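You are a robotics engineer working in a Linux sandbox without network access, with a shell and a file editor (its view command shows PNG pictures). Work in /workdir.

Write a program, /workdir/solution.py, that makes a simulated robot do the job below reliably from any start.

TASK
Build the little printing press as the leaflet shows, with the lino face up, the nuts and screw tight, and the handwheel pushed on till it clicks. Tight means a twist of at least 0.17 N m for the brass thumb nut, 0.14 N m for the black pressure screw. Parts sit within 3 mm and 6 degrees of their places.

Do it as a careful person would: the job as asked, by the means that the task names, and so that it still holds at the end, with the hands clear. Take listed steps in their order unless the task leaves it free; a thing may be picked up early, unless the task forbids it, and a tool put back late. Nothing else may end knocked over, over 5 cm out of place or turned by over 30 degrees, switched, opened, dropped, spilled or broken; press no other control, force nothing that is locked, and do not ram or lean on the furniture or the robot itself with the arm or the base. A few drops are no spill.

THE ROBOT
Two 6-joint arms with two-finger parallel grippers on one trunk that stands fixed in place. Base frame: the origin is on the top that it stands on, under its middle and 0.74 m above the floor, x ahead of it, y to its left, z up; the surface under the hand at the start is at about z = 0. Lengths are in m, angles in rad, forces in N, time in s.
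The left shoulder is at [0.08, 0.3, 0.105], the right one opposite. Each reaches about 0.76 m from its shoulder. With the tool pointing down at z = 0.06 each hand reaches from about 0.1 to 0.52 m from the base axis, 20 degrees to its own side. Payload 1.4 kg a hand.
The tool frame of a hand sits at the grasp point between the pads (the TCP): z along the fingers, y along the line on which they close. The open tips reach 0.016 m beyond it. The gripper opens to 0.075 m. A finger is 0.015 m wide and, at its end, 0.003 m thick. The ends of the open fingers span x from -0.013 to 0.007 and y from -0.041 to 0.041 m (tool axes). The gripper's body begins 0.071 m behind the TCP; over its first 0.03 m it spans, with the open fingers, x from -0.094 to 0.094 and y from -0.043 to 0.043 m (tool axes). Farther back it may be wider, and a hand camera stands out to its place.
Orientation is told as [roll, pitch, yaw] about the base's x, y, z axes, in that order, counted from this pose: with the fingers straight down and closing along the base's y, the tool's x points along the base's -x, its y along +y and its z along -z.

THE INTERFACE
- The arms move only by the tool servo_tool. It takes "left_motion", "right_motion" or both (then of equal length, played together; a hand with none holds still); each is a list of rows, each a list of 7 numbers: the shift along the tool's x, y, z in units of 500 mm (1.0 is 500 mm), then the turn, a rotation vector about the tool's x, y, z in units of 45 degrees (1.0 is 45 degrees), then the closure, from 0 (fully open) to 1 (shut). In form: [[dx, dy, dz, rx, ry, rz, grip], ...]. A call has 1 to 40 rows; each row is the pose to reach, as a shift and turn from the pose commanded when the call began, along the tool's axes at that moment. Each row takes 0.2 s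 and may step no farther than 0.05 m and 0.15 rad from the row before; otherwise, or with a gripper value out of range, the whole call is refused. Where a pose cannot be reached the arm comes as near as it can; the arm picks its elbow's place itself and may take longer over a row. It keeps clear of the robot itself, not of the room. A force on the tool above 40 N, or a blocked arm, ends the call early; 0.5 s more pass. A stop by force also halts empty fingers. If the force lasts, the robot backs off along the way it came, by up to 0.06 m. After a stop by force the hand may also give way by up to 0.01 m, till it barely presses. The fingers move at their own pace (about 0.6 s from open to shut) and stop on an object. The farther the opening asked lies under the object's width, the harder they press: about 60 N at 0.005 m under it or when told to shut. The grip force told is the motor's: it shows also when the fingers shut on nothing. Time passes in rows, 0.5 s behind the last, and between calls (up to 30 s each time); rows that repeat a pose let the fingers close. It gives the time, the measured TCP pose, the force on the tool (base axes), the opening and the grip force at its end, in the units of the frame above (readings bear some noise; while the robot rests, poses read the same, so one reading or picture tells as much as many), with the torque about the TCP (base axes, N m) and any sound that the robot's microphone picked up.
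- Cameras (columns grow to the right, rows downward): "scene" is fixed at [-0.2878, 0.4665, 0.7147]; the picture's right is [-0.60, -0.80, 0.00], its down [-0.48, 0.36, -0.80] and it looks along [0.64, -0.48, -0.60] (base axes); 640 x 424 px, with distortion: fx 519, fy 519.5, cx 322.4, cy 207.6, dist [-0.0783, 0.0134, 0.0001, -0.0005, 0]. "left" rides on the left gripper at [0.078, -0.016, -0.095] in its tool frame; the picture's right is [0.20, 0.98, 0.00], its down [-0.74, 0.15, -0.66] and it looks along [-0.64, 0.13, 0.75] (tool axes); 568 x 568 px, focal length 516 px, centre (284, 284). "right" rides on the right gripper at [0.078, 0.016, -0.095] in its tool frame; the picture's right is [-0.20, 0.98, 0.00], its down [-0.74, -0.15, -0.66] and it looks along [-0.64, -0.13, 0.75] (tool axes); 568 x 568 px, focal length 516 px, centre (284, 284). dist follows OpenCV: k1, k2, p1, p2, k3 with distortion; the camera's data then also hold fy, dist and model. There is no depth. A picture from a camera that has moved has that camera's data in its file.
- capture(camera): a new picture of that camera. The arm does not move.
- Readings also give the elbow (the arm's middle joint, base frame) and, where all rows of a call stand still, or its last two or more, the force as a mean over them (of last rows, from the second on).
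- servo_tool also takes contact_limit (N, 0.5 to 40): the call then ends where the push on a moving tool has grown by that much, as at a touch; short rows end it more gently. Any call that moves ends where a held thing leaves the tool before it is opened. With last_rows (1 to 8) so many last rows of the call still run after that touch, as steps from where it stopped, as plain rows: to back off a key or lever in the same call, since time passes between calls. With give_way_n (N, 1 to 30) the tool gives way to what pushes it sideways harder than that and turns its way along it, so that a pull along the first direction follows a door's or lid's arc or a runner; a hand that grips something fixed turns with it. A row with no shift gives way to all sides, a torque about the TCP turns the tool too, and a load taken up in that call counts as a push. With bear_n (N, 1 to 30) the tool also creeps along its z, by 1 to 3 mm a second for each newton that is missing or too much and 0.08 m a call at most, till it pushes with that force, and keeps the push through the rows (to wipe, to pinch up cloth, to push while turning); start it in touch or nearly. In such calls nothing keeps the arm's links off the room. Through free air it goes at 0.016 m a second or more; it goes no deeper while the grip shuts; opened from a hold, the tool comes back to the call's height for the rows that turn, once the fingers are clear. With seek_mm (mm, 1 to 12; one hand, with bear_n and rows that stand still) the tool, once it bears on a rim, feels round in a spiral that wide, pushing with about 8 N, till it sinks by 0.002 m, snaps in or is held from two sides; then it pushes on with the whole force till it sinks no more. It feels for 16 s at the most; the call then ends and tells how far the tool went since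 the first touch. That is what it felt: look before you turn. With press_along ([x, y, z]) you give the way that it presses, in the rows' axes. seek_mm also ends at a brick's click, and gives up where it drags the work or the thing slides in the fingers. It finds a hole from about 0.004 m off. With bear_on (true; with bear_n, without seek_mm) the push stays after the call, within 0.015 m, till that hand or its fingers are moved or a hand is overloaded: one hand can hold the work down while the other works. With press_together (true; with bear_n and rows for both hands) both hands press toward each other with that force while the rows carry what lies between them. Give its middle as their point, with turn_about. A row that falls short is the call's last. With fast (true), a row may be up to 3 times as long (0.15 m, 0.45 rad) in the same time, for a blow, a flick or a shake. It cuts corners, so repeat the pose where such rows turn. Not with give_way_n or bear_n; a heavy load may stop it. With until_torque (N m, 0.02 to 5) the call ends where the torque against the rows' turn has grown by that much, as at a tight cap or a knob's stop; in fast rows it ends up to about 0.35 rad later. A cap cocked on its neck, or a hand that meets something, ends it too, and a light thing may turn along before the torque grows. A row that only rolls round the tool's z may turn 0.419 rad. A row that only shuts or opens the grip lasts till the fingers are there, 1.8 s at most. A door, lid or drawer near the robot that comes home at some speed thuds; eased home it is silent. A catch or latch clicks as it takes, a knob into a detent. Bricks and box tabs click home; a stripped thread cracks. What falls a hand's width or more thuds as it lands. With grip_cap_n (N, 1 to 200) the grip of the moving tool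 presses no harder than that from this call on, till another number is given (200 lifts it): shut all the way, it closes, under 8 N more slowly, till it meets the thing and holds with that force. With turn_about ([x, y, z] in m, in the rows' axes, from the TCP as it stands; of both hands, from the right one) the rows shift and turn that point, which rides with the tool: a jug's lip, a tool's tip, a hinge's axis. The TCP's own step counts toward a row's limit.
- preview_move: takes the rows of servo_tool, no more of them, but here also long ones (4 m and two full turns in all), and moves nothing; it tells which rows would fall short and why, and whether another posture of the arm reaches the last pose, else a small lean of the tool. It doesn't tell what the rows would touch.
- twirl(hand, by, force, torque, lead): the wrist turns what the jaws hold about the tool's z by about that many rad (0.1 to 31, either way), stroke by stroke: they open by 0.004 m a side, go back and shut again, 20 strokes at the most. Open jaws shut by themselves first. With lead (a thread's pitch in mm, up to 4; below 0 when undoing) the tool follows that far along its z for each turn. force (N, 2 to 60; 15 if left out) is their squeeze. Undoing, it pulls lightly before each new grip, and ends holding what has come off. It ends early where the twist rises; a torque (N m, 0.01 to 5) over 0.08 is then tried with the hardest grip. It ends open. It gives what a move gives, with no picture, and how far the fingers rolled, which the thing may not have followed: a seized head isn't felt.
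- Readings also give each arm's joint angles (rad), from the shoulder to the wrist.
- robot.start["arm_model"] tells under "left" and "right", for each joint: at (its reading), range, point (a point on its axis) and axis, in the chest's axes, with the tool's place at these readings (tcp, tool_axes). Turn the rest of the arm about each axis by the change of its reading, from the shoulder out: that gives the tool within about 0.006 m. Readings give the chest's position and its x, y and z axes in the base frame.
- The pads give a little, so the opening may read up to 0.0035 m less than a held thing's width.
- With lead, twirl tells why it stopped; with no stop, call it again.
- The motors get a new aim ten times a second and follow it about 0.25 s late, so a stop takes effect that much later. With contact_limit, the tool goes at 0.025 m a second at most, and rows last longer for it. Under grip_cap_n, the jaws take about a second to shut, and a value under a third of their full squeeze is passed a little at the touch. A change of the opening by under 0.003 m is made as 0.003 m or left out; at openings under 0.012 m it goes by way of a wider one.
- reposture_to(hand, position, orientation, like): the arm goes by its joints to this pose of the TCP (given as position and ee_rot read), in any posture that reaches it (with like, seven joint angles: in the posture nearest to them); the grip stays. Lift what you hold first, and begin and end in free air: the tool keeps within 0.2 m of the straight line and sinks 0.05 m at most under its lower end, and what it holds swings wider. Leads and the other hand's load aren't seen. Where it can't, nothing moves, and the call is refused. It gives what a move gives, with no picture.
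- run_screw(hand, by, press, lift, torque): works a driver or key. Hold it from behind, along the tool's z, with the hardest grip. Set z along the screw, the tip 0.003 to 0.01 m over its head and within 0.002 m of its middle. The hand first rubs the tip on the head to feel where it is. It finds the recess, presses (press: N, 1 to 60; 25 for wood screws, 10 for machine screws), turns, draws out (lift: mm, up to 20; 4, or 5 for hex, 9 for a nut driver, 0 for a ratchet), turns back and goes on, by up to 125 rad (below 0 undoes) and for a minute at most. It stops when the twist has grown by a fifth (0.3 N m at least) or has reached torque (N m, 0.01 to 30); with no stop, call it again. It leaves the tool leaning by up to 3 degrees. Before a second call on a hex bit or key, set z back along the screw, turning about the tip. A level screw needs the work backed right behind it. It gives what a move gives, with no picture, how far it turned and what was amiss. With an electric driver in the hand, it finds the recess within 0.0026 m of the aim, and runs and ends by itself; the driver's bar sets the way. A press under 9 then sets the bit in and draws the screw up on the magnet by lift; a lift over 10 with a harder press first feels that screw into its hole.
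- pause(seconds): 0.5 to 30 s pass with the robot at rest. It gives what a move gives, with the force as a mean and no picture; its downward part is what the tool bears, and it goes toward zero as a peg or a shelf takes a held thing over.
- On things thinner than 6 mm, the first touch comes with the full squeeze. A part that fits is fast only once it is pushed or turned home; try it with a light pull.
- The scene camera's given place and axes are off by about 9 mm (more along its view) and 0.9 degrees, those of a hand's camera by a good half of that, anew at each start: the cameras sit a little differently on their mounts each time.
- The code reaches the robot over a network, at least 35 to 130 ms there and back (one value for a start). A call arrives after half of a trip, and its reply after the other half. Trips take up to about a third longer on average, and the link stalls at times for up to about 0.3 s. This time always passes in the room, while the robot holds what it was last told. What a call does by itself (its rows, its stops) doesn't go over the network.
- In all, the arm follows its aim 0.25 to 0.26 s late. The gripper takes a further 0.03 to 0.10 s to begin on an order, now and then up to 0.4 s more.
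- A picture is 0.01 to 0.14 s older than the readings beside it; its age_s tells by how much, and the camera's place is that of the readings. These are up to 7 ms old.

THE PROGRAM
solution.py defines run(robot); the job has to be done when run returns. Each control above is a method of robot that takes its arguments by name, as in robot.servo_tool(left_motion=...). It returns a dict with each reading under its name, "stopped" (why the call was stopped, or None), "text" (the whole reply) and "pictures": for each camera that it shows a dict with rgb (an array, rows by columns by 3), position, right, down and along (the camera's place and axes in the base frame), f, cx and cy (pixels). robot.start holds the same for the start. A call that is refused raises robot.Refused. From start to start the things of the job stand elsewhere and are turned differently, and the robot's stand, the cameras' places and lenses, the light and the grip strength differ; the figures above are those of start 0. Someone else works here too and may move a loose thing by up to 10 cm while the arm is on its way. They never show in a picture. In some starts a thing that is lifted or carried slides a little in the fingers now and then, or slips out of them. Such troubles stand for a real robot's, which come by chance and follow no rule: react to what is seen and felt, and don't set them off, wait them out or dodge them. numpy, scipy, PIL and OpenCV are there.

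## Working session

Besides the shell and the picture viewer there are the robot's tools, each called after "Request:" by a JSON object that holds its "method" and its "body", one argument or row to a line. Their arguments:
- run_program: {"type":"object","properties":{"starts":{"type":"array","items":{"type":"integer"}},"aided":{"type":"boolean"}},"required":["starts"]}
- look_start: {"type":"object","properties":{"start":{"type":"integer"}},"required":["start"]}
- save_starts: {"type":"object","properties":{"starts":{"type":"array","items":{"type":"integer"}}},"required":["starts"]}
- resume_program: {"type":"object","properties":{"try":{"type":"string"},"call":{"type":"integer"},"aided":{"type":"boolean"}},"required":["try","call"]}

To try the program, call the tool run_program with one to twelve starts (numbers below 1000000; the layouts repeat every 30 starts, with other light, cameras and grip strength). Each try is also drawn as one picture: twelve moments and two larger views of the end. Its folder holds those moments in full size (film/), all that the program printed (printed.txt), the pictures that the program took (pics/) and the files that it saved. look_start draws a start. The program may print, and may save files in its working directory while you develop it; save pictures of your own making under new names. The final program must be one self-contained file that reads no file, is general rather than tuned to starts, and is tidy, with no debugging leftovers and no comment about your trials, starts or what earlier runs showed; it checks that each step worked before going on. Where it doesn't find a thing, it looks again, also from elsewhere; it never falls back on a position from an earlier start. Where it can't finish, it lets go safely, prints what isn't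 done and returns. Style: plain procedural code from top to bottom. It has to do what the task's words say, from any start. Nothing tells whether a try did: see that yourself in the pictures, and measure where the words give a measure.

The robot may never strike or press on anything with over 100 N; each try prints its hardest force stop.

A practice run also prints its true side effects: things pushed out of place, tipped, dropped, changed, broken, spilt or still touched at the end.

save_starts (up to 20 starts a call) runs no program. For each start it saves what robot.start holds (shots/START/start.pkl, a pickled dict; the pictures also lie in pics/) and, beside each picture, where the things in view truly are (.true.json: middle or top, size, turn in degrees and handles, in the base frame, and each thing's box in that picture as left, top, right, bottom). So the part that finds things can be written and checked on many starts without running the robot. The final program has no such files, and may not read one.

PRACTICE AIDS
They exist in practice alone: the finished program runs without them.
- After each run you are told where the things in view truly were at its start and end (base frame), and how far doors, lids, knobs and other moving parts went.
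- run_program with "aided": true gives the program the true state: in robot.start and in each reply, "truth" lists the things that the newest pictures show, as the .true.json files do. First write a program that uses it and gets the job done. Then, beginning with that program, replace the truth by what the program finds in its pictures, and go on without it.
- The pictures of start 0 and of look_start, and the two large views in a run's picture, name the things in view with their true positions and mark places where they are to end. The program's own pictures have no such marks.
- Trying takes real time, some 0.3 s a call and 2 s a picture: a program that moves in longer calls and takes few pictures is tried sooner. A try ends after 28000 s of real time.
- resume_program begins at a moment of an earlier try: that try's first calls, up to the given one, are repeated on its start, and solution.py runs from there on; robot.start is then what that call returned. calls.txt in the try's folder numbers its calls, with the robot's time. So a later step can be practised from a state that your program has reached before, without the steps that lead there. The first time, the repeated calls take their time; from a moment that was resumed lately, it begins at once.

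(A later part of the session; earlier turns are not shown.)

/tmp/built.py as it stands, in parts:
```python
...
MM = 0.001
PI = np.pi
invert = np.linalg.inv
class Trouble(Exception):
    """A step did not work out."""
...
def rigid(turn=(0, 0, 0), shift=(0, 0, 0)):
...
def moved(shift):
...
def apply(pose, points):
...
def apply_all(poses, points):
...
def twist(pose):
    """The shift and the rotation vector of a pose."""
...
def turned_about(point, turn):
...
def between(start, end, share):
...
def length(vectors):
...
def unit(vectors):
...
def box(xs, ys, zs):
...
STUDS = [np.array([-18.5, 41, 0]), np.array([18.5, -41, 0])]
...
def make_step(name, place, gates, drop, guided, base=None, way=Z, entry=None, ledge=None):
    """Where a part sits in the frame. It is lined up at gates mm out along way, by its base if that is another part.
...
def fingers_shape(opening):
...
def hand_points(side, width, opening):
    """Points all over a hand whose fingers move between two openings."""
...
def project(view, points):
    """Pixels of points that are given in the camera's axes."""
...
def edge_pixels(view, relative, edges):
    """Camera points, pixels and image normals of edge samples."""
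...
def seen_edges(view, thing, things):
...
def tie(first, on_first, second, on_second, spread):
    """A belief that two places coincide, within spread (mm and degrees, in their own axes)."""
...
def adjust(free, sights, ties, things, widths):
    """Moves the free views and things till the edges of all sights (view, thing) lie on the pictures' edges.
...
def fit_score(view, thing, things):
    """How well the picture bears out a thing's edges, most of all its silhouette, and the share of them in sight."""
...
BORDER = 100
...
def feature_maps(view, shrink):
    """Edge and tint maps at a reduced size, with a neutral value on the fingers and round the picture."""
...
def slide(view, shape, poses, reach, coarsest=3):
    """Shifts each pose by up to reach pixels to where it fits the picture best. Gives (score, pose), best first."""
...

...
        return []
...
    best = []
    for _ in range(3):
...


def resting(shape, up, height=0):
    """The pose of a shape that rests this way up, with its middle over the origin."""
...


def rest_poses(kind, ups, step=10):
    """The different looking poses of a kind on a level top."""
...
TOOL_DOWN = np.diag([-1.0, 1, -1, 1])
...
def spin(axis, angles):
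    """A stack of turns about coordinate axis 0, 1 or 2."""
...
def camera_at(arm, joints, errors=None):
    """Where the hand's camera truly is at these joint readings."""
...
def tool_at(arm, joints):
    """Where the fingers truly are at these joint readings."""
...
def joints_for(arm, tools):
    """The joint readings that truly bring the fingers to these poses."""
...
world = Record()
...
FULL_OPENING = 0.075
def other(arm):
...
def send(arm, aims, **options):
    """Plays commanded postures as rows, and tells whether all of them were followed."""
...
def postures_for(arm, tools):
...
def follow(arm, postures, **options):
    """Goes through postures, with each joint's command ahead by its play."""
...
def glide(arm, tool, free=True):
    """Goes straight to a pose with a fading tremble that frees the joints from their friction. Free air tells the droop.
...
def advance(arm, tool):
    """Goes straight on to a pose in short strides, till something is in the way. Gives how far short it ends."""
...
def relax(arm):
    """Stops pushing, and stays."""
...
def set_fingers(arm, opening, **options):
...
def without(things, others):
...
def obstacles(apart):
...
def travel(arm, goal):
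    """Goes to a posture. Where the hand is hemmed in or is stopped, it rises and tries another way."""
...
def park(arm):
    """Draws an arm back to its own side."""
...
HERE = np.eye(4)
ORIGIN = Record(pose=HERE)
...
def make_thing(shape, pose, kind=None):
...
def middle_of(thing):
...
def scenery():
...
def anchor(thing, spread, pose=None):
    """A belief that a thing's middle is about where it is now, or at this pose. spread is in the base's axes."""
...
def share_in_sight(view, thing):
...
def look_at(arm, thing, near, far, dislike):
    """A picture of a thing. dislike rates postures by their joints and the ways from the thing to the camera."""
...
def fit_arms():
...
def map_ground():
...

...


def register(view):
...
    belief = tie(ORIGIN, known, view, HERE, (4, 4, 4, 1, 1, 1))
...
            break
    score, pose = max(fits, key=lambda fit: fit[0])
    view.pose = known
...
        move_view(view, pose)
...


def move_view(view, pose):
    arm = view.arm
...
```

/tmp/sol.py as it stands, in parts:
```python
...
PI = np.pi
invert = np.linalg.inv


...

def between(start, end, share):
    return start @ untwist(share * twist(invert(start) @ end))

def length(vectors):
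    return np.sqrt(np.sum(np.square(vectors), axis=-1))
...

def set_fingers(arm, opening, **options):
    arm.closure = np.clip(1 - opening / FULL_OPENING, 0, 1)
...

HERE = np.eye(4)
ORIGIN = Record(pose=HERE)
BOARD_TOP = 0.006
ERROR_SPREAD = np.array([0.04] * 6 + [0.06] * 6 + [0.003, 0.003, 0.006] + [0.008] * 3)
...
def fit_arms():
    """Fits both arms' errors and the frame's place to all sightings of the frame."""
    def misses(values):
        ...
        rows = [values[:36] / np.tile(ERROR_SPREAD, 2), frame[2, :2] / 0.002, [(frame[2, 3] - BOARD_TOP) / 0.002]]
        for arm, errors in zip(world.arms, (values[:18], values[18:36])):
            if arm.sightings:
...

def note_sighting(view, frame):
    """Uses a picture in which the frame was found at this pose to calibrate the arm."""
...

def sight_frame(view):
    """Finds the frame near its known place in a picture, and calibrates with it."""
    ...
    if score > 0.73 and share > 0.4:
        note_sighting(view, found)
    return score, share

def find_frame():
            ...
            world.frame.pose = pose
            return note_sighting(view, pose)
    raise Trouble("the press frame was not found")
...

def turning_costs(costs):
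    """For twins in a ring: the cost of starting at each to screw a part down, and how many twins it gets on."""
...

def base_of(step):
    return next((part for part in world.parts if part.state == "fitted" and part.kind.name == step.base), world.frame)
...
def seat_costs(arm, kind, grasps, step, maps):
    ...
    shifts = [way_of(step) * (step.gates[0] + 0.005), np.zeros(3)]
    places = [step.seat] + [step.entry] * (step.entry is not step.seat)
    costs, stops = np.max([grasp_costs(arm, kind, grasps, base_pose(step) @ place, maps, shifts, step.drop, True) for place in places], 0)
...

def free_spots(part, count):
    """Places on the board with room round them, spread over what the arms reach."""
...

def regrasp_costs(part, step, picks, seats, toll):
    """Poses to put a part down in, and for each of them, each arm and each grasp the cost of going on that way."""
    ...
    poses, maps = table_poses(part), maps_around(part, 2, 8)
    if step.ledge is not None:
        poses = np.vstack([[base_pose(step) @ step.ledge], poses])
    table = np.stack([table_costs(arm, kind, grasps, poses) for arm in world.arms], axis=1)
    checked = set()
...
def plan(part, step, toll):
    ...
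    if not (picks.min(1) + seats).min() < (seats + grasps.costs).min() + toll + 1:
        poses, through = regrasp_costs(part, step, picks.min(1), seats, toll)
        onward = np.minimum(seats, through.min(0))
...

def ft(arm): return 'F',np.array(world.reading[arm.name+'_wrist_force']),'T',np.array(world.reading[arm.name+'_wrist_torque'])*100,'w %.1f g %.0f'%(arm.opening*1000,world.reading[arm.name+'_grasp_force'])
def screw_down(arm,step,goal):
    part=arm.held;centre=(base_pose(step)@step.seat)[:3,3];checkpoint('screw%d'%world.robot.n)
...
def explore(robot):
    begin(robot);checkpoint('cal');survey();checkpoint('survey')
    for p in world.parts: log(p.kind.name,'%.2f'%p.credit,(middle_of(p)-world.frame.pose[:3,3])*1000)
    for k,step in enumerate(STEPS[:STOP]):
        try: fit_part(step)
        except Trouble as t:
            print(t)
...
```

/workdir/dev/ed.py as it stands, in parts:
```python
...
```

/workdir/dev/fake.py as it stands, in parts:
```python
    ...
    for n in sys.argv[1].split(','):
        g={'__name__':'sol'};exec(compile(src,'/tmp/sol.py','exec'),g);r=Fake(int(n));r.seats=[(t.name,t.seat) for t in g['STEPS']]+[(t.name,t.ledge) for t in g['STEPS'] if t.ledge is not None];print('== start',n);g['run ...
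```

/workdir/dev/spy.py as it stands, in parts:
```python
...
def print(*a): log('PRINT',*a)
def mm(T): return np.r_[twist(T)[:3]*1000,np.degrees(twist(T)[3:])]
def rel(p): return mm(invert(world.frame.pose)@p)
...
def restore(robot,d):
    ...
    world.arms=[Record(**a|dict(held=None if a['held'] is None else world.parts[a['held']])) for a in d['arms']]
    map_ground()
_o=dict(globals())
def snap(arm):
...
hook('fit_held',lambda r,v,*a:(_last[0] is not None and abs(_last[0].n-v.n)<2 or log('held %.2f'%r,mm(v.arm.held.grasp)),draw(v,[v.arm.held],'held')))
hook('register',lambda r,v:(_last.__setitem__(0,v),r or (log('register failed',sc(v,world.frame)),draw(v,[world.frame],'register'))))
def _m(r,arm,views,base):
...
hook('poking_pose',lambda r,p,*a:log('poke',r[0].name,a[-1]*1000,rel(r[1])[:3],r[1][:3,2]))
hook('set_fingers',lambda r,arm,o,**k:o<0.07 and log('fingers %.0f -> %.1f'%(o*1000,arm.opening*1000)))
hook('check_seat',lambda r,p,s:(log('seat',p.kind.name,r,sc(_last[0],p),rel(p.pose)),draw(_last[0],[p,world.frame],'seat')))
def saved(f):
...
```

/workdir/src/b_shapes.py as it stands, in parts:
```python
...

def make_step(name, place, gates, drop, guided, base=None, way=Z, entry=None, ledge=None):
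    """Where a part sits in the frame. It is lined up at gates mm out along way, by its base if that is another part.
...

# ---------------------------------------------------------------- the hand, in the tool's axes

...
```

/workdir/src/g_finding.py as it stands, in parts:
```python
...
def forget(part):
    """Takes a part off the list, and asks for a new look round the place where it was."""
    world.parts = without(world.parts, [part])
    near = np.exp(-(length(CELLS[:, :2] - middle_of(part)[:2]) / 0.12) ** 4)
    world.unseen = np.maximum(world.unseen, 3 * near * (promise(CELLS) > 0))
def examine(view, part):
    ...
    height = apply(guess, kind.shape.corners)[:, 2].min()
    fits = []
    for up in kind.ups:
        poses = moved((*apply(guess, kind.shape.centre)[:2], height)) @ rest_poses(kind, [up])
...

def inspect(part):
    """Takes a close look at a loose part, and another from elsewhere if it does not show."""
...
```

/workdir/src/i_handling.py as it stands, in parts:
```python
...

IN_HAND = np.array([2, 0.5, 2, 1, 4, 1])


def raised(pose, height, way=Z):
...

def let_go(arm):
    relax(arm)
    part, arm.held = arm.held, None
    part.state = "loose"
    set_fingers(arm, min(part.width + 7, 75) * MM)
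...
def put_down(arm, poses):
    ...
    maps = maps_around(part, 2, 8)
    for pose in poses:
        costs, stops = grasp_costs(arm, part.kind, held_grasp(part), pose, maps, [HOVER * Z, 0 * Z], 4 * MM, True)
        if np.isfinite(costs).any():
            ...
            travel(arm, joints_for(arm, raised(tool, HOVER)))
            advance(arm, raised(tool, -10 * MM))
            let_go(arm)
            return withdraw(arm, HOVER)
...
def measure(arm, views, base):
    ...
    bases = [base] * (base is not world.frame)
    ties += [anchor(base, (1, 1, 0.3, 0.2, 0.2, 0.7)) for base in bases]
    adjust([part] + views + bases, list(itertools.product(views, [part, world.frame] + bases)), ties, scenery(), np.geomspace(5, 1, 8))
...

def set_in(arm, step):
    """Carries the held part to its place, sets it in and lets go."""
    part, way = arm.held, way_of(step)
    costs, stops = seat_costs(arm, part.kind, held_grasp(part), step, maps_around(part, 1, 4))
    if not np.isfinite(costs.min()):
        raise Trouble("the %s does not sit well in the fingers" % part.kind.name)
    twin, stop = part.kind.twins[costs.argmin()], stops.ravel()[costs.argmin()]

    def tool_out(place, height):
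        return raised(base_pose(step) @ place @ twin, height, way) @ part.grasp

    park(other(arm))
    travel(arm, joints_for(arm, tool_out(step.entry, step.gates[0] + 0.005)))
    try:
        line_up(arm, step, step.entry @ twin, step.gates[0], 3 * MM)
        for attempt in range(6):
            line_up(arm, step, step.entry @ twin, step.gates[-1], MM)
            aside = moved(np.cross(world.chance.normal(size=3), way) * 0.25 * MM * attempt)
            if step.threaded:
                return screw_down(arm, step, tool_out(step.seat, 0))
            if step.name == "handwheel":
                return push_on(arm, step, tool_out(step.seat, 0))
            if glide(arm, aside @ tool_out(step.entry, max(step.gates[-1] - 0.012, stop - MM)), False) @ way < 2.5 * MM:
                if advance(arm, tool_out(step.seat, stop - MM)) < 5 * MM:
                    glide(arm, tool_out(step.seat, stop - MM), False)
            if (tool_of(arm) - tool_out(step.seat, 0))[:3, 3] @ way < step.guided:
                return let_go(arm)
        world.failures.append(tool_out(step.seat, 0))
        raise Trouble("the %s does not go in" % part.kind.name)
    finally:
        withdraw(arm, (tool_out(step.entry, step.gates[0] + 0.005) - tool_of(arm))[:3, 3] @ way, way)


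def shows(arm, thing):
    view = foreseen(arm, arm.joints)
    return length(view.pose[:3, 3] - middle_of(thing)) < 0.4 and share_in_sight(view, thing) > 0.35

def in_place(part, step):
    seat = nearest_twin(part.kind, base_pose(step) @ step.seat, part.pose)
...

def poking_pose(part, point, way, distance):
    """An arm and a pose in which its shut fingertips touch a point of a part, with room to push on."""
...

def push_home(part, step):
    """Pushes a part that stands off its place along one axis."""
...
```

View /workdir/pics/a.png

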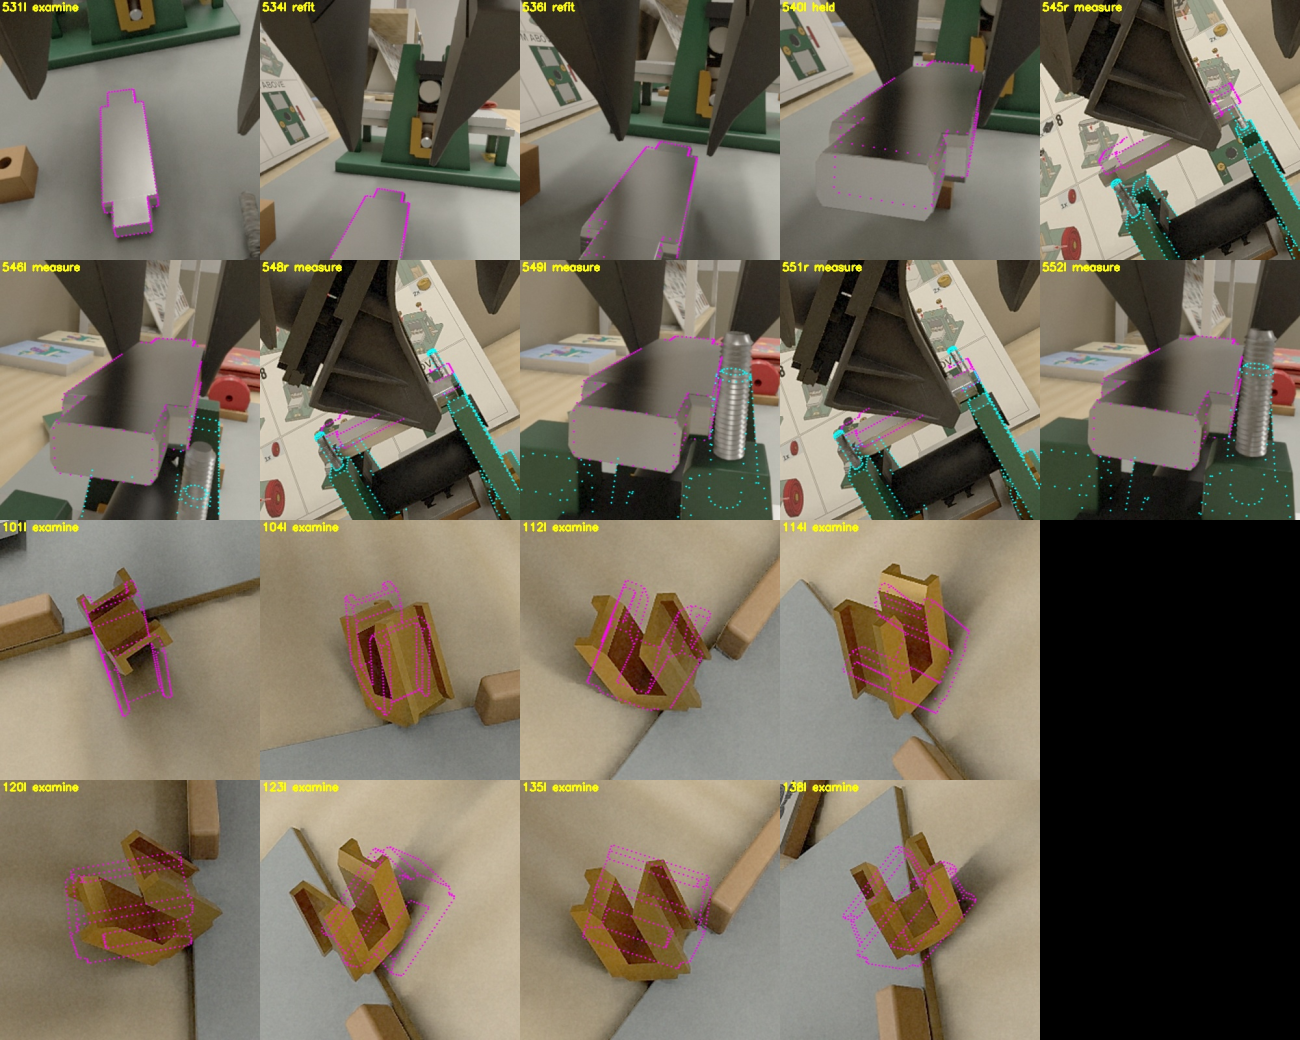

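```bash
cd /workdir/dev; export OMP_NUM_THREADS=1 OPENBLAS_NUM_THREADS=1; python - <<'E'
from ed import *
sub(CS,'def resting(','''def likely_shifts(view, things, screens, reach):
    """The three shifts of up to reach that best bring the edges of some things, taken together, onto the picture's."""
    seen = [edge_pixels(view, invert(view.pose) @ thing.pose, seen_edges(view, thing, screens)) for thing in things]
    points, _, normals = map(np.vstack, zip(*seen))
    if len(points) < 12:
        return []
    chosen = np.random.default_rng(0).permutation(len(points))[:250]
    points, normals = points[chosen], normals[chosen]
    across = np.linspace(-reach, reach, 2 * int(np.clip(reach * view.f / np.median(points[:, 2]) / 3, 2, 16)) + 1)
    shifts = box(across, across, np.linspace(-reach, reach, 9))
    maps = feature_maps(view, 2)
    cells = ((project(view, points + shifts[:, None]) + 0.5) / 2 + BORDER).astype(int).clip(0, maps.shape[1] - 1)
    channels = np.round(np.arctan2(normals[:, 1], normals[:, 0]) * 8 / PI).astype(int) % 8
    scores = maps[channels, cells[..., 1], cells[..., 0]].mean(1) - 0.03 * (length(shifts) / reach) ** 2
    best = []
    for _ in range(3):
        best.append(shifts[scores.argmax()])
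        scores[length(shifts - best[-1]) < reach / 3] = -1
    return [view.pose[:3, :3] @ shift for shift in best]


def resting(''')
cut(I,'def register(','def move_view(','''def landmarks(view):
    """The frame, and those of its parts that show in a view."""
    return [world.frame] + [part for part in world.parts if part.state == "fitted" and share_in_sight(view, part) > 0.3]


def register(view):
    """Corrects a view's pose, and with it the arm's, by the press in it. Tells whether the press shows."""
    known, marks, fits = view.pose, landmarks(view), []
    belief = tie(ORIGIN, known, view, HERE, (4, 4, 4, 1, 1, 1))
    for shift in likely_shifts(view, marks, scenery(), 0.009) + [np.zeros(3)]:
        view.pose = moved(-shift) @ known
        adjust([view], [(view, mark) for mark in marks], [belief], scenery(), np.geomspace(5, 1, 8))
        scores, shares = np.transpose([fit_score(view, mark, scenery()) for mark in marks])
        fits.append((np.average(scores, weights=shares * [len(mark.shape.edges) for mark in marks] + 1e-6), view.pose))
        if fits[-1][0] > 0.78:
            break
    score, pose = max(fits, key=lambda fit: fit[0])
    view.pose = known
    view.score = score
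    if score > 0.66:
        move_view(view, pose)
    return score > 0.66


''')
E
cat > t2.py <<'E'
# registration over recorded views
from st import *
np.set_printoptions(precision=1,suppress=True,linewidth=200)
run=sys.argv[1];r=rundir(run);out=[]
for f in sorted(glob.glob(r+'/v/*.pkl')):
    n=int(f[-8:-4])
    if not int(sys.argv[2])<=n<=int(sys.argv[3]): continue
    v=state_at(run,n);a=v.arm;a.offset=np.eye(4);v.pose=camera_at(a,v.joints)
    if a.held: a.held.pose=tool_of(a)@invert(a.held.grasp)
    if share_in_sight(v,world.frame)<0.08: continue
    t=time.time();k=v.pose;T0=tool_of(a);ok=register(v);dt=time.time()-t
    cov=adjust([v],[(v,world.frame)],[tie(ORIGIN,v.pose,v,HERE,(20,20,20,5,5,5))],scenery(),(1,)) if ok else None
    out.append(dict(n=n,arm=a.name,ok=ok,score=v.score,joints=v.joints,rel=invert(v.pose)@world.frame.pose,cov=cov,d=(tool_of(a)-T0)[:3,3]*1000,dist=length(v.pose[:3,3]-middle_of(world.frame)),held=bool(a.held),dt=dt,share=share_in_sight(v,world.frame)))
pickle.dump(out,open('/tmp/reg_%s.pkl'%run.replace(':','_'),'wb'))
print(run,len(out),'failed',[(o['n'],round(o['score'],2),round(o['share'],2)) for o in out if not o['ok']],'dt %.2f'%np.mean([o['dt'] for o in out]))
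for arm in('left','right'):
    d=np.array([length(o['d']) for o in out if o['ok'] and o['arm']==arm]);print(arm,len(d),np.percentile(d,[25,50,75,90,100]))
E
python t2.py 021:8 60 600 & python t2.py 021:7 60 620; wait
```

```text
021:7 108 failed [(303, np.float64(0.62), np.float64(0.37)), (306, np.float64(0.65), np.float64(0.39)), (311, np.float64(0.62), np.float64(0.35)), (314, np.float64(0.6), np.float64(0.33)), (472, np.float64(0.65), np.float64(0.29)), (475, np.float64(0.65), np.float64(0.29)), (478, np.float64(0.66), np.float64(0.29))] dt 0.28
left 64 [1.6 1.8 2.3 2.9 5.8]
right 37 [1.6 2.6 3.  3.4 4.1]
021:8 147 failed [(371, np.float64(0.64), np.float64(0.49)), (571, np.float64(0.65), np.float64(0.11)), (584, np.float64(0.64), np.float64(0.13))] dt 0.31
left 72 [1.  1.6 2.5 3.4 5.9]
right 72 [3.6 3.9 4.1 4.5 6.2]
```

```bash
cd /workdir/dev; export OMP_NUM_THREADS=1 OPENBLAS_NUM_THREADS=1; cat > t3.py <<'E'
from st import *
np.set_printoptions(precision=1,suppress=True,linewidth=200)
run=sys.argv[1];O=[o for o in pickle.load(open('/tmp/reg_%s.pkl'%run.replace(':','_'),'rb')) if o['ok']]
def err(a,o):
    true=world.frame.pose@invert(o['rel'])@invert(a.eye);return (tool_at(a,o['joints'])-true)[:3,3]*1000
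for mode in('fixed','online','all'):
    load_state(pickle.load(open(rundir(run)+'/ck_cal.pkl','rb')));A={a.name:a for a in world.arms};res=[];t=time.time()
    for a in world.arms: a.offset=np.eye(4)
    new=[]
    for o in O:
        a=A[o['arm']]
        if min(length(s[0]-o['joints']) for s in a.sightings)<0.15: continue
        new.append(o);res.append((o['held'],length(err(a,o))))
        cov=9*o['cov']+np.diag([MM]*3+[0.004]*3)**2
        a.sightings.append((o['joints'],o['rel'],invert(np.linalg.cholesky(cov))))
        if mode=='online': fit_arms()
    if mode=='all':
        fit_arms();fit_arms();res=[(o['held'],length(err(A[o['arm']],o))) for o in new]
    res=np.array(res);print(run,mode,len(res),'all',np.percentile(res[:,1],[50,75,90,100]),'held',np.percentile(res[res[:,0]>0,1],[50,75,100]),'%.0fs'%(time.time()-t))
E
python t3.py 021:7 & python t3.py 021:8; wait
```

```text
021:7 fixed 46 all [2.  2.8 3.3 7.2] held [1.4 1.9 2.9] 0s
021:7 online 46 all [1.3 2.  2.6 5.7] held [0.7 1.2 1.8] 4s
021:7 all 46 all [1.  1.6 2.3 5.4] held [0.6 0.9 1.2] 0s
021:8 fixed 70 all [ 3.1  4.   4.8 19.8] held [3.  3.8 4.5] 0s
021:8 online 70 all [ 1.7  2.7  4.2 19.9] held [1.1 1.6 5.4] 5s
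021:8 all 70 all [ 1.3  2.3  4.2 20. ] held [0.9 1.1 4.8] 0s
```

```bash
cd /workdir/dev; export OMP_NUM_THREADS=1 OPENBLAS_NUM_THREADS=1; python - <<'E'
from ed import *
cut(B,'def make_step(','# ---------------------------------------------------------------- the hand,','''def make_step(name, place, gates, drop, guided, base=None, way=Z, entry=HERE, twist=0):
    """A step of the leaflet: a part's place in the frame, or on a base that is another part. The hand leaves it at entry.

    It is lined up at gates mm out along way. The hand should bring it to within drop mm of its entry, and within guided
    mm it gets there alone. A threaded part has to take twist N m."""
    seat = moved(np.multiply(place, MM))
    return Record(name=name, seat=seat, entry=seat @ entry, direct=entry is HERE, gates=np.multiply(gates, MM),
                  drop=drop * MM, guided=guided * MM, base=base, way=way, twist=twist)


STEPS = [make_step("bearing", (0, y, 21.6), (130, 103), 50, 75) for y in (41, -41)] + [
    make_step("steel roller", (0, 0, 36.2), (130,), 55, 70),
    make_step("bed", (-0.7, 0, 50.3), (102, 16), 7, 9),
    make_step("lino", (-0.7, 0, 55), (76, 9), 0, 2, "bed", entry=rigid(0.112 * Y, (-0.014, 0, 0.003))),
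    make_step("rubber roller", (0, 0, 82), (83, 56), 25, 35)] + [
    make_step("block", (0, y, 92), (60, 33), 18, 21) for y in (41, -41)] + [
    make_step("yoke", (0, 0, 108), (44, 17), 9, 11),
    make_step("bridge", (0, 0, 122), (36, 27), 5, 12)] + [
    make_step("nut", stud + 131.9 * Z, (21, 11), 2, 4, entry=moved(6.4 * MM * Z), twist=0.17) for stud in STUDS] + [
    make_step("screw", (0, 0, 117.9), (28, 13), 2, 4, "bridge", entry=moved(8 * MM * Z), twist=0.14),
    make_step("handwheel", (0, -66, 36.2), (26, 15), 0, 0, "steel roller", -Y)]


''')
sub(A,'invert = np.linalg.inv\n','HERE = np.eye(4)\ninvert = np.linalg.inv\n')
sub(F,'HERE = np.eye(4)\n','')
cut(A,'def between(','def length(')
# online calibration
sub(F,'''    """Fits both arms' errors and the frame's place to all sightings of the frame."""''','''    """Fits both arms' errors to all sightings of the frame, and the frame's place, too, till parts are placed by it."""''')
sub(F,'''        for arm, errors in zip(world.arms, (values[:18], values[18:36])):''','''        rows.append(values[36:] * 1e5 * bool(world.parts))
        for arm, errors in zip(world.arms, (values[:18], values[18:36])):''')
cut(F,'def note_sighting(','def sight_frame(','''def note_sighting(view):
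    """Uses a view that stands rightly to the frame to calibrate the arm."""
    loose = tie(ORIGIN, view.pose, view, HERE, (20, 20, 20, 5, 5, 5))
    pose, covariance = view.pose, adjust([view], [(view, world.frame)], [loose], scenery(), (1,))
    covariance, view.pose = 9 * covariance + np.diag([MM] * 3 + [0.004] * 3) ** 2, pose
    view.arm.sightings.append((view.joints, invert(view.pose) @ world.frame.pose, invert(np.linalg.cholesky(covariance))))
    fit_arms()


''')
sub(F,'''        note_sighting(view, found)
''','''        view.pose = known @ invert(found) @ view.pose
        note_sighting(view)
''')
sub(F,'note_sighting(view, pose)','note_sighting(view)')
sub(I,'''    view.pose = known
    view.score = score
    if score > 0.66:
        move_view(view, pose)
    return score > 0.66
''','''    view.pose = pose if score > 0.64 else known
    view.score = score
    if score > 0.72 and min(length(sighting[0] - view.joints) for sighting in view.arm.sightings) > 0.15:
        note_sighting(view)
    move_view(view, view.pose)
    return score > 0.64
''')
# tilted parts
cut(G,'''    fits = []
    for up in kind.ups:''','def inspect(','''    rests = [moved((*middle_of(part)[:2], height)) @ rest_poses(kind, [up]) for up in kind.ups]
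    fits = []
    for groups in ([guess[None]] + rests, [shaken(kind.shape, poses, 12, np.array([0, 0, 0, 15, 15, 4])) for poses in rests]):
        for poses in groups:
            starts = [pose for _, pose in slide(view, kind.shape, poses, 60)[:3]] if len(poses) > 1 or kind.round else [guess]
            worth = credit(view, part, *best_fit(view, part, starts, (20, 20, 5, 10, 10, 20)))
            fits.append((worth + 0.1 * np.log(1 + len(seen_edges(view, part, []))) * (worth > 0), worth, part.pose))
        _, part.credit, pose = max(fits, key=lambda fit: fit[0])
        if part.credit > 1.3:
            break
    part.pose = pose if part.credit else guess
    return part.credit > 0


''')
sub(G,'''    world.parts = without(world.parts, [part])
    near''','''    world.parts, part.state = without(world.parts, [part]), "lost"
    near''')
# planning
cut(H,'def turning_costs(','def base_of(')
cut(H,'''    places = [step.seat] +''','def free_spots(','''    return grasp_costs(arm, kind, grasps, base_pose(step) @ step.entry, maps, shifts, step.drop, True)


''')
sub(H,'''    if step.ledge is not None:
        poses = np.vstack([[base_pose(step) @ step.ledge], poses])
''','')
sub(H,'def regrasp_costs(part, step, picks,','def regrasp_costs(part, picks,');sub(H,'regrasp_costs(part, step, picks.min','regrasp_costs(part, picks.min')
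# fingers
cut(E,'def set_fingers(','# ----','''def set_fingers(arm, opening, squeeze=200):
    arm.closure = np.clip(1 - opening / FULL_OPENING, 0, 1)
    send(arm, [arm.aim] * (3 if squeeze == 200 else 5), grip_cap_n=squeeze)


''')
sub(I,'''def let_go(arm):
    relax(arm)
    part, arm.held = arm.held, None
    part.state = "loose"''','''def let_go(arm, state):
    relax(arm)
    part, arm.held = arm.held, None
    part.state = state''')
sub(I,'''    for pose in poses:
        costs, stops = grasp_costs(arm, part.kind, held_grasp(part), pose, maps, [HOVER * Z, 0 * Z], 4 * MM, True)''','''    for drop, pose in itertools.product((4 * MM, 25 * MM), poses):
        costs, _ = grasp_costs(arm, part.kind, held_grasp(part), pose, maps, [HOVER * Z, drop * Z], drop, True)''')
sub(I,'''            advance(arm, raised(tool, -10 * MM))
            let_go(arm)''','''            advance(arm, raised(tool, -6 * MM))
            let_go(arm, "loose")''')
cut(I,'def set_in(','def shows(','''def set_in(arm, step):
    """Carries the held part to its place, sets it in and lets go."""
    part, way = arm.held, way_of(step)
    costs, stops = seat_costs(arm, part.kind, held_grasp(part), step, maps_around(part, 1, 4))
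    if not np.isfinite(costs.min()):
        raise Trouble("the %s does not sit well in the fingers" % part.kind.name)
    entry, stop = step.entry @ part.kind.twins[costs.argmin()], stops.ravel()[costs.argmin()] - MM

    def tool_out(height):
        return raised(base_pose(step) @ entry, height, way) @ part.grasp

    def still_out():
        return (tool_of(arm) - tool_out(0))[:3, 3] @ way

    park(other(arm))
    travel(arm, joints_for(arm, tool_out(step.gates[0] + 0.005)))
    try:
        line_up(arm, step, entry, step.gates[0], 3 * MM)
        for attempt in range(6):
            line_up(arm, step, entry, step.gates[-1], MM)
            aside = moved(np.cross(world.chance.normal(size=3), way) * 0.25 * MM * attempt)
            if step.name == "handwheel":
                return push_on(arm, step, tool_out(0))
            if glide(arm, aside @ tool_out(max(step.gates[-1] - 0.012, stop)), False) @ way < 2.5 * MM:
                if still_out() < stop + 3 * MM or advance(arm, tool_out(stop)) < 5 * MM:
                    glide(arm, tool_out(stop), False)
            if still_out() < step.guided:
                return let_go(arm, "set")
        world.failures.append(tool_out(0))
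        raise Trouble("the %s does not go in" % part.kind.name)
    finally:
        withdraw(arm, step.gates[0] + 0.005 - still_out(), way)


''')
cut(I,'def in_place(','def poking_pose(','''def offset_from(part, place):
    """The shift of a part's middle from a place, and the way that its top leans, both in the axes of the place."""
    relative = invert(nearest_twin(part.kind, place, part.pose)) @ part.pose
    turn = place[:3, :3].T @ nearest_twin(part.kind, place, part.pose)[:3, :3]
    return turn @ (apply(relative, part.shape.centre) - part.shape.centre), turn @ twist(relative)[3:]


def is_at(part, place):
    shift, turn = offset_from(part, place)
    return length(shift) < 2.2 * MM and abs(shift[2]) < 1.5 * MM and length(turn) < np.radians(4)


def check_place(part, step, place):
    """Looks at a part and its base, and once more from elsewhere if the part seems off. Tells whether it is at a place."""
    bases = without([base_of(step)], [world.frame])
    guesses = [base_pose(step) @ place, nearest_twin(part.kind, part.pose, base_pose(step) @ place)]
    part.pose, tried, views = guesses[0], [np.zeros(3)], []
    for attempt, arm in enumerate(sorted(world.arms, key=lambda arm: (not shows(arm, part), -arm.opening)) * 2):
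        before = part.pose
        if attempt == 0 and shows(arm, part):
            view = snap(arm)
        else:
            park(other(arm))
            set_fingers(arm, FULL_OPENING)
            view = look_at(arm, part, 0.19 + part.shape.radius / 2, 0.33, lambda joints, ways: 2 * (ways @ np.array(tried).T).max(1))
        tried.append(unit(view.pose[:3, 3] - middle_of(part)))
        score, share = best_fit(view, part, guesses, (2, 2, 4, 2, 2, 2)) if register(view) else (0, 0)
        if score < 0.7 or share < 0.25:
            part.pose = before
            continue
        views.append(view)
        beliefs = [anchor(part, [0.5] * 6, nearest_twin(part.kind, guesses[0], part.pose))] + [anchor(base, ON_FRAME) for base in bases]
        adjust([part] + bases, list(itertools.product(views, [part] + bases)), beliefs, scenery(), (5, 4, 3, 2, 1.5, 1, 1))
        part.pose = nearest_twin(part.kind, part.pose, guesses[0])
        if is_at(part, base_pose(step) @ place) or len(views) > 1:
            break
    if not views:
        forget(part)
        raise Trouble("the %s is not seen in its place" % part.kind.name)
    return is_at(part, base_pose(step) @ place)


''')
sub(I,'anchor(base, (1, 1, 0.3, 0.2, 0.2, 0.7))','anchor(base, ON_FRAME)')
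sub(I,'IN_HAND = np.array([2, 0.5, 2, 1, 4, 1])\n','IN_HAND = np.array([2, 0.5, 2, 1, 4, 1])\nON_FRAME = (1, 1, 0.3, 0.2, 0.2, 0.7)\n')
cut(I,'def push_home(',None,'''def bring_tips(arm, tool, way):
    """Brings the shut fingertips to just before a pose in which they touch something."""
    park(other(arm))
    set_fingers(arm, 0)
    travel(arm, joints_for(arm, raised(tool, HOVER * Z - 0.006 * way, 1)))
    for height in (HOVER / 3, 0):
        register(snap(arm))
        glide(arm, raised(tool, height * Z - 0.006 * way, 1))
    register(snap(arm))


def push_home(part, step):
    """Pushes a part that stands off its place along one axis. A flat one is slid toward its lower side."""
    seat = base_pose(step) @ step.seat
    part.pose = nearest_twin(part.kind, part.pose, seat)
    shift, turn = offset_from(part, seat)
    if step.name in ("bed", "lino"):
        shift = (shift + 0.03 * np.cross(Z, turn)) * (X + Y)
    back = np.sign(shift) * (np.abs(shift) == np.abs(shift).max())
    way = -seat[:3, :3] @ back
    face = part.shape.centre + back * (part.shape.high - part.shape.centre)
    path = apply(seat, face) - apply(part.pose, face)
    distance = max(path @ way, 0) + (1.2 * MM if step.name == "lino" else 0.2 * MM)
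    arm, tool = poking_pose(part, apply(part.pose, face) + (path - way * (path @ way)) / 3, way, distance)
    bring_tips(arm, tool, way)
    glide(arm, raised(tool, distance, way), False)
    withdraw(arm, 0.012, -way)
    withdraw(arm, HOVER + 0.03)
    part.pose = moved(distance * way) @ part.pose
''')
open('/workdir/'+J,'w').write('''

# ---------------------------------------------------------------- screwing down
# The wrist cannot hold the hand upright over the press, so the hand leans and swings round the part's axis.

TIP_CORNERS = fingers_shape(0).corners[fingers_shape(0).corners[:, 2] > 0.015]
KNURLS = {"nut": (22, 5.5), "screw": (30, 35)}
SWING = np.radians(7.5)


def turning_pose(part, step):
    """The arm, its pose on the part's base point and the angle for the longest easy stroke."""
    width, height = KNURLS[step.name]
    heights, best = widened(height_map(obstacles(part)), 4), (np.inf,)
    seat = base_pose(step)[:3, :3] @ step.seat[:3, 3] + base_pose(step)[:3, 3]
    for arm, lean in itertools.product(world.arms, np.radians(np.arange(-60, 61, 5))):
        tool = rigid(lean * Y) @ TOOL_DOWN
        ends = apply(tool, TIP_CORNERS) * (X + Z)
        tools = spin(2, -SWING * np.arange(48)) @ moved(height * MM * Z - ends[ends[:, 2].argmin()]) @ tool
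        costs = reach_costs(arm, moved(seat) @ tools, [0 * Z, (part.pose[2, 3] - seat[2] + 0.012) * Z])
        fine = np.isfinite(costs)
        costs[fine] += 99 * (headroom(heights, apply_all(moved(seat) @ tools[fine], hand_points(arm.side, width, width + 24))) < 3 * MM)
        worst = np.maximum.accumulate([np.roll(costs, -k) for k in range(21)])[4:] + 40 / np.arange(4, 21)[:, None] + abs(lean)
        count, first = np.unravel_index(worst.argmin(), worst.shape)
        best = min(best, (worst.min(), arm, tools[first], (count + 4) * SWING), key=lambda choice: choice[0])
    if best[0] > 50:
        raise Trouble("the hands have no room to turn the %s" % step.name)
    return best[1:]


def swung(tool, point, angles, shift):
    """A pose turned clockwise about the upright through a point, and shifted in step with the turn."""
    return [moved(shift * (k + 1) / len(angles)) @ turned_about(point, -angle * Z) @ tool for k, angle in enumerate(angles)]


def screw_down(part, step):
    """Turns a part down its thread stroke by stroke: lightly till it resists, then slowly and firmly till it is tight."""
    arm, grasp, span = turning_pose(part, step)
    width = KNURLS[step.name][0]
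    park(other(arm))
    set_fingers(arm, (width + 24) * MM)
    travel(arm, joints_for(arm, moved(part.pose[:3, 3] + 0.012 * Z) @ grasp))
    drift, stops, turned = np.zeros(3), 0, 0
    try:
        while turned < 12 * 2 * PI:
            if not refit(snap(arm), part, (3, 3, 3, 0.3, 0.3, 0.3) if turned == 0 else (0.5, 0.5, 1, 0.3, 0.3, 0.3)) and turned == 0:
                raise Trouble("the %s is not seen between the fingers" % step.name)
            point = part.pose[:3, 3]
            glide(arm, moved(point) @ grasp)
            set_fingers(arm, 0, 40 if stops else 18)
            if abs(arm.opening / MM + 1 - width) > 3:
                raise Trouble("the fingers did not close well on the %s" % step.name)
            start, droop = tool_of(arm), arm.droop
            angles = np.linspace(0, span / 2, 25)[1:] if stops else np.linspace(0, span, int(span / 0.11) + 2)[1:]
            path = swung(start, point, angles, drift * angles[-1] / span - 2 * MM * Z)
            follow(arm, postures_for(arm, path), until_torque=1.5 * step.twist if stops else 0.14)
            stopped, angle = "torque" in (world.reading["stopped"] or ""), -twist(tool_of(arm) @ invert(start))[5]
            log('stroke',stops,stopped,'%.2f'%angle,'h %.1f'%((point-(base_pose(step)@step.seat)[:3,3])[2]*1000),(tool_of(arm) - turned_about(point, -angle * Z) @ start)[:3, 3]*1000,*ft(arm))
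            if angle > 0.8 * span:
                drift = (drift + (tool_of(arm) - turned_about(point, -angle * Z) @ start)[:3, 3] * (X + Y)) / 2
            arm.droop = droop
            relax(arm)
            set_fingers(arm, (width + 24) * MM)
            stops, turned = (stops + 1 if stops < 2 or angle < 0.4 else 2) * stopped, turned + max(angle, 0.3)
            if stops == 3:
                return True
            follow(arm, postures_for(arm, swung(raised(start, 4 * MM), point, np.arange(max(angle, 0.1), 0, -0.11), 0 * Z)))
    finally:
        set_fingers(arm, (width + 24) * MM)
        withdraw(arm, 0.04)
    return False
''')
open('/workdir/src/k_job.py','w').write('''

# ---------------------------------------------------------------- the job

def empty_hands():
    for arm in world.arms:
        if arm.held:
            put_down(arm, table_poses(arm.held))


def settle(part, step):
    """Brings a part that was set in all the way home."""
    tight = not step.twist
    for attempt in range(6):
        if check_place(part, step, step.seat if attempt else step.entry) and tight and (attempt or step.direct):
            part.state, part.step = "fitted", step
            return
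        shift, turn = offset_from(part, base_pose(step) @ step.seat)
        if length(turn) > 0.3 or length(shift[:2]) > (4 * MM if step.twist else 25 * MM):
            break
        if step.twist:
            tight = screw_down(part, step)
        else:
            push_home(part, step)
    part.state, part.credit = "loose", 2
    raise Trouble("the %s does not sit in its place" % step.name)


def fit_part(step):
    """Does one step of the leaflet."""
    part = None
    for attempt in range(12):
        try:
            empty_hands()
            if not part or part.state != "set":
                part = find(world.kinds[step.name])
                arm, grasp, downs = plan(part, step, 2.5 + attempt)
                pick(arm, part, grasp)
                if downs:
                    put_down(arm, downs)
                    continue
                set_in(arm, step)
            settle(part, step)
            return map_ground()
        except Trouble as trouble:
            print(trouble)
    raise Trouble("the %s could not be fitted" % step.name)
''')
sub('dev/spy.py',"hook('check_seat',lambda r,p,s:(log('seat',p.kind.name,r,sc(_last[0],p),rel(p.pose))","hook('turning_pose',lambda r,*a:log('turning',r[0].name,'lean %.0f span %.0f'%(np.degrees(np.arccos(-r[1][2,2])),np.degrees(r[2]))))\nhook('check_place',lambda r,p,s,pl:(log('seat',p.kind.name,r,sc(_last[0],p),rel(p.pose),rel(base_pose(s))[:3] if s.base else '')")
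sub('dev/spy.py',"log('register failed',sc(v,world.frame))","log('register failed %.2f'%v.score,sc(v,world.frame))")
sub('dev/spy.py',"def mm(T)","def ft(arm): return 'F',np.array(world.reading[arm.name+'_wrist_force']),'T',np.array(world.reading[arm.name+'_wrist_torque'])*100,'w %.1f g %.0f'%(arm.opening*1000,world.reading[arm.name+'_grasp_force'])\ndef mm(T)")
sub('dev/spy.py',"hook('set_fingers',lambda r,arm,o,**k:o<0.07 and","hook('set_fingers',lambda r,arm,o,*k:o==0 and not k and")
sub('dev/spy.py',"    map_ground()\n_o=","    for p in world.parts:\n        if p.state=='fitted': p.step=min((s for s in STEPS if s.name==p.kind.name),key=lambda s:length((world.frame.pose@s.seat-p.pose)[:3,3]))\n    map_ground()\n_o=")
sub('dev/fake.py',"r.seats=[(t.name,t.seat) for t in g['STEPS']]+[(t.name,t.ledge) for t in g['STEPS'] if t.ledge is not None]","r.seats=[(t.name,t.entry) for t in g['STEPS']]")
E
cat > t4.py <<'E'
from st import *
for n in (101,104,112,114,120,123):
    v=state_at('021:0',n);p=min([p for p in world.parts if p.kind.name=='bearing'],key=lambda p:length(middle_of(p)-(0.275,0.263,0.02)));t=time.time();examine(v,p);print(n,'%.2f'%p.credit,(middle_of(p)*1000).round(),rel(p.pose)[3:],'%.1fs'%(time.time()-t))
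for f in ((0.38,-0.13),(0.38,-0.03),(0.38,0.07),(0.33,-0.03),(0.33,-0.13)):
    load_state(pickle.load(open(rundir('021:7')+'/ck_s9.pkl','rb')));d=moved(np.r_[f,0.006]-world.frame.pose[:3,3]);o=[]
    for t in world.fixtures+world.parts: t.pose=d@t.pose
    for step in STEPS[10:13]:
        k=world.kinds[step.name];p=make_thing(k.shape,base_pose(step)@step.entry,k);t=time.time();a,g,s=turning_pose(p,step);o.append('%s lean %.0f span %.0f'%(a.name,np.degrees(np.arccos(-g[2,2]))*np.sign(g[2,0]),np.degrees(s)))
        p.pose=base_pose(step)@step.seat;world.parts.append(p)
    print(f,o)
E
python t4.py
```

```text
101 1.27 [270. 259.  21.] [-32.9  21.9 108.2] 1.7s
104 0.00 [270. 268.  17.] [ -8.  -3. 100.] 1.6s
112 1.42 [269. 257.  22.] [-32.7  22.4 108.1] 1.2s
114 1.42 [269. 258.  23.] [-32.9  22.5 108.2] 1.4s
120 1.37 [269. 259.  22.] [-32.8  22.  108.1] 1.3s
123 1.34 [269. 258.  23.] [-33.2  22.3 108.4] 1.3s
(0.38, -0.13) ['right lean -25 span 127', 'right lean -25 span 142', 'right lean -30 span 127']
(0.38, -0.03) ['right lean -35 span 120', 'right lean -35 span 127', 'right lean -40 span 120']
(0.38, 0.07) ['left lean -25 span 127', 'left lean -40 span 120', 'left lean -40 span 120']
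(0.33, -0.03) ['right lean -30 span 127', 'right lean -25 span 135', 'right lean -35 span 127']
(0.33, -0.13) ['right lean -20 span 150', 'right lean -15 span 142', 'right lean -25 span 135']
```

```bash
cd /workdir; ls src dev runs | head -100; wc -l src/*.py
```

```text
dev:
b1.py
b2.py
ba.pkl
ba.py
ba2.pkl
ba3.pkl
c1.py
c2.py
c3.py
c4.py
cl.py
dv.py
ed.py
f1.py
f2.py
f3.py
f4.py
f5.py
f6.py
fake.py
fp.pkl
fp2.pkl
g1.py
g2.py
g3.py
gp.pkl
gp2.pkl
h1.py
h2.py
k2.py
kin.py
lay.py
lg
lib0.py
m1.py
m2.py
m3.py
mk.py
models0.py
mont.py
ov.py
p1.py
p10.py
p11.py
p2.py
p3.py
p4.py
p5.py
p9.py
pm.py
poses9.pkl
rec.py
refus.py
seed.pkl
spy.py
st.py
stop10.py
stop3.py
sv.py
t1.pkl
t1.py
t2.py
t3.py
t3_0.pkl
t3_1.pkl
t4.py
t5.py
tr.py
v9.pkl
views9.pkl
vis0.py
why.py
x1.py
x2.py
x3.py
x4.py

runs:
002_start1
004_start2
005_start2
006_start2
007_start6
008_start2
008_start6
009_start1
009_start13
009_start25
009_start8
010_start3
011_start25
012_start19
013_start2
014_start2
015_start3
016_start20
016_start3
017_start12
017_start17
   205 src/a_geometry.py
   184 src/b_shapes.py
   155 src/c_vision.py
   142 src/c_with_search.py
   136 src/d_arms.py
   208 src/e_motion.py
   229 src/f_looking.py
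   161 src/g_finding.py
   191 src/h_planning.py
   329 src/i_handling.py
    71 src/j_screwing.py
    47 src/k_job.py
    14 src/z_run.py
  2072 total
```

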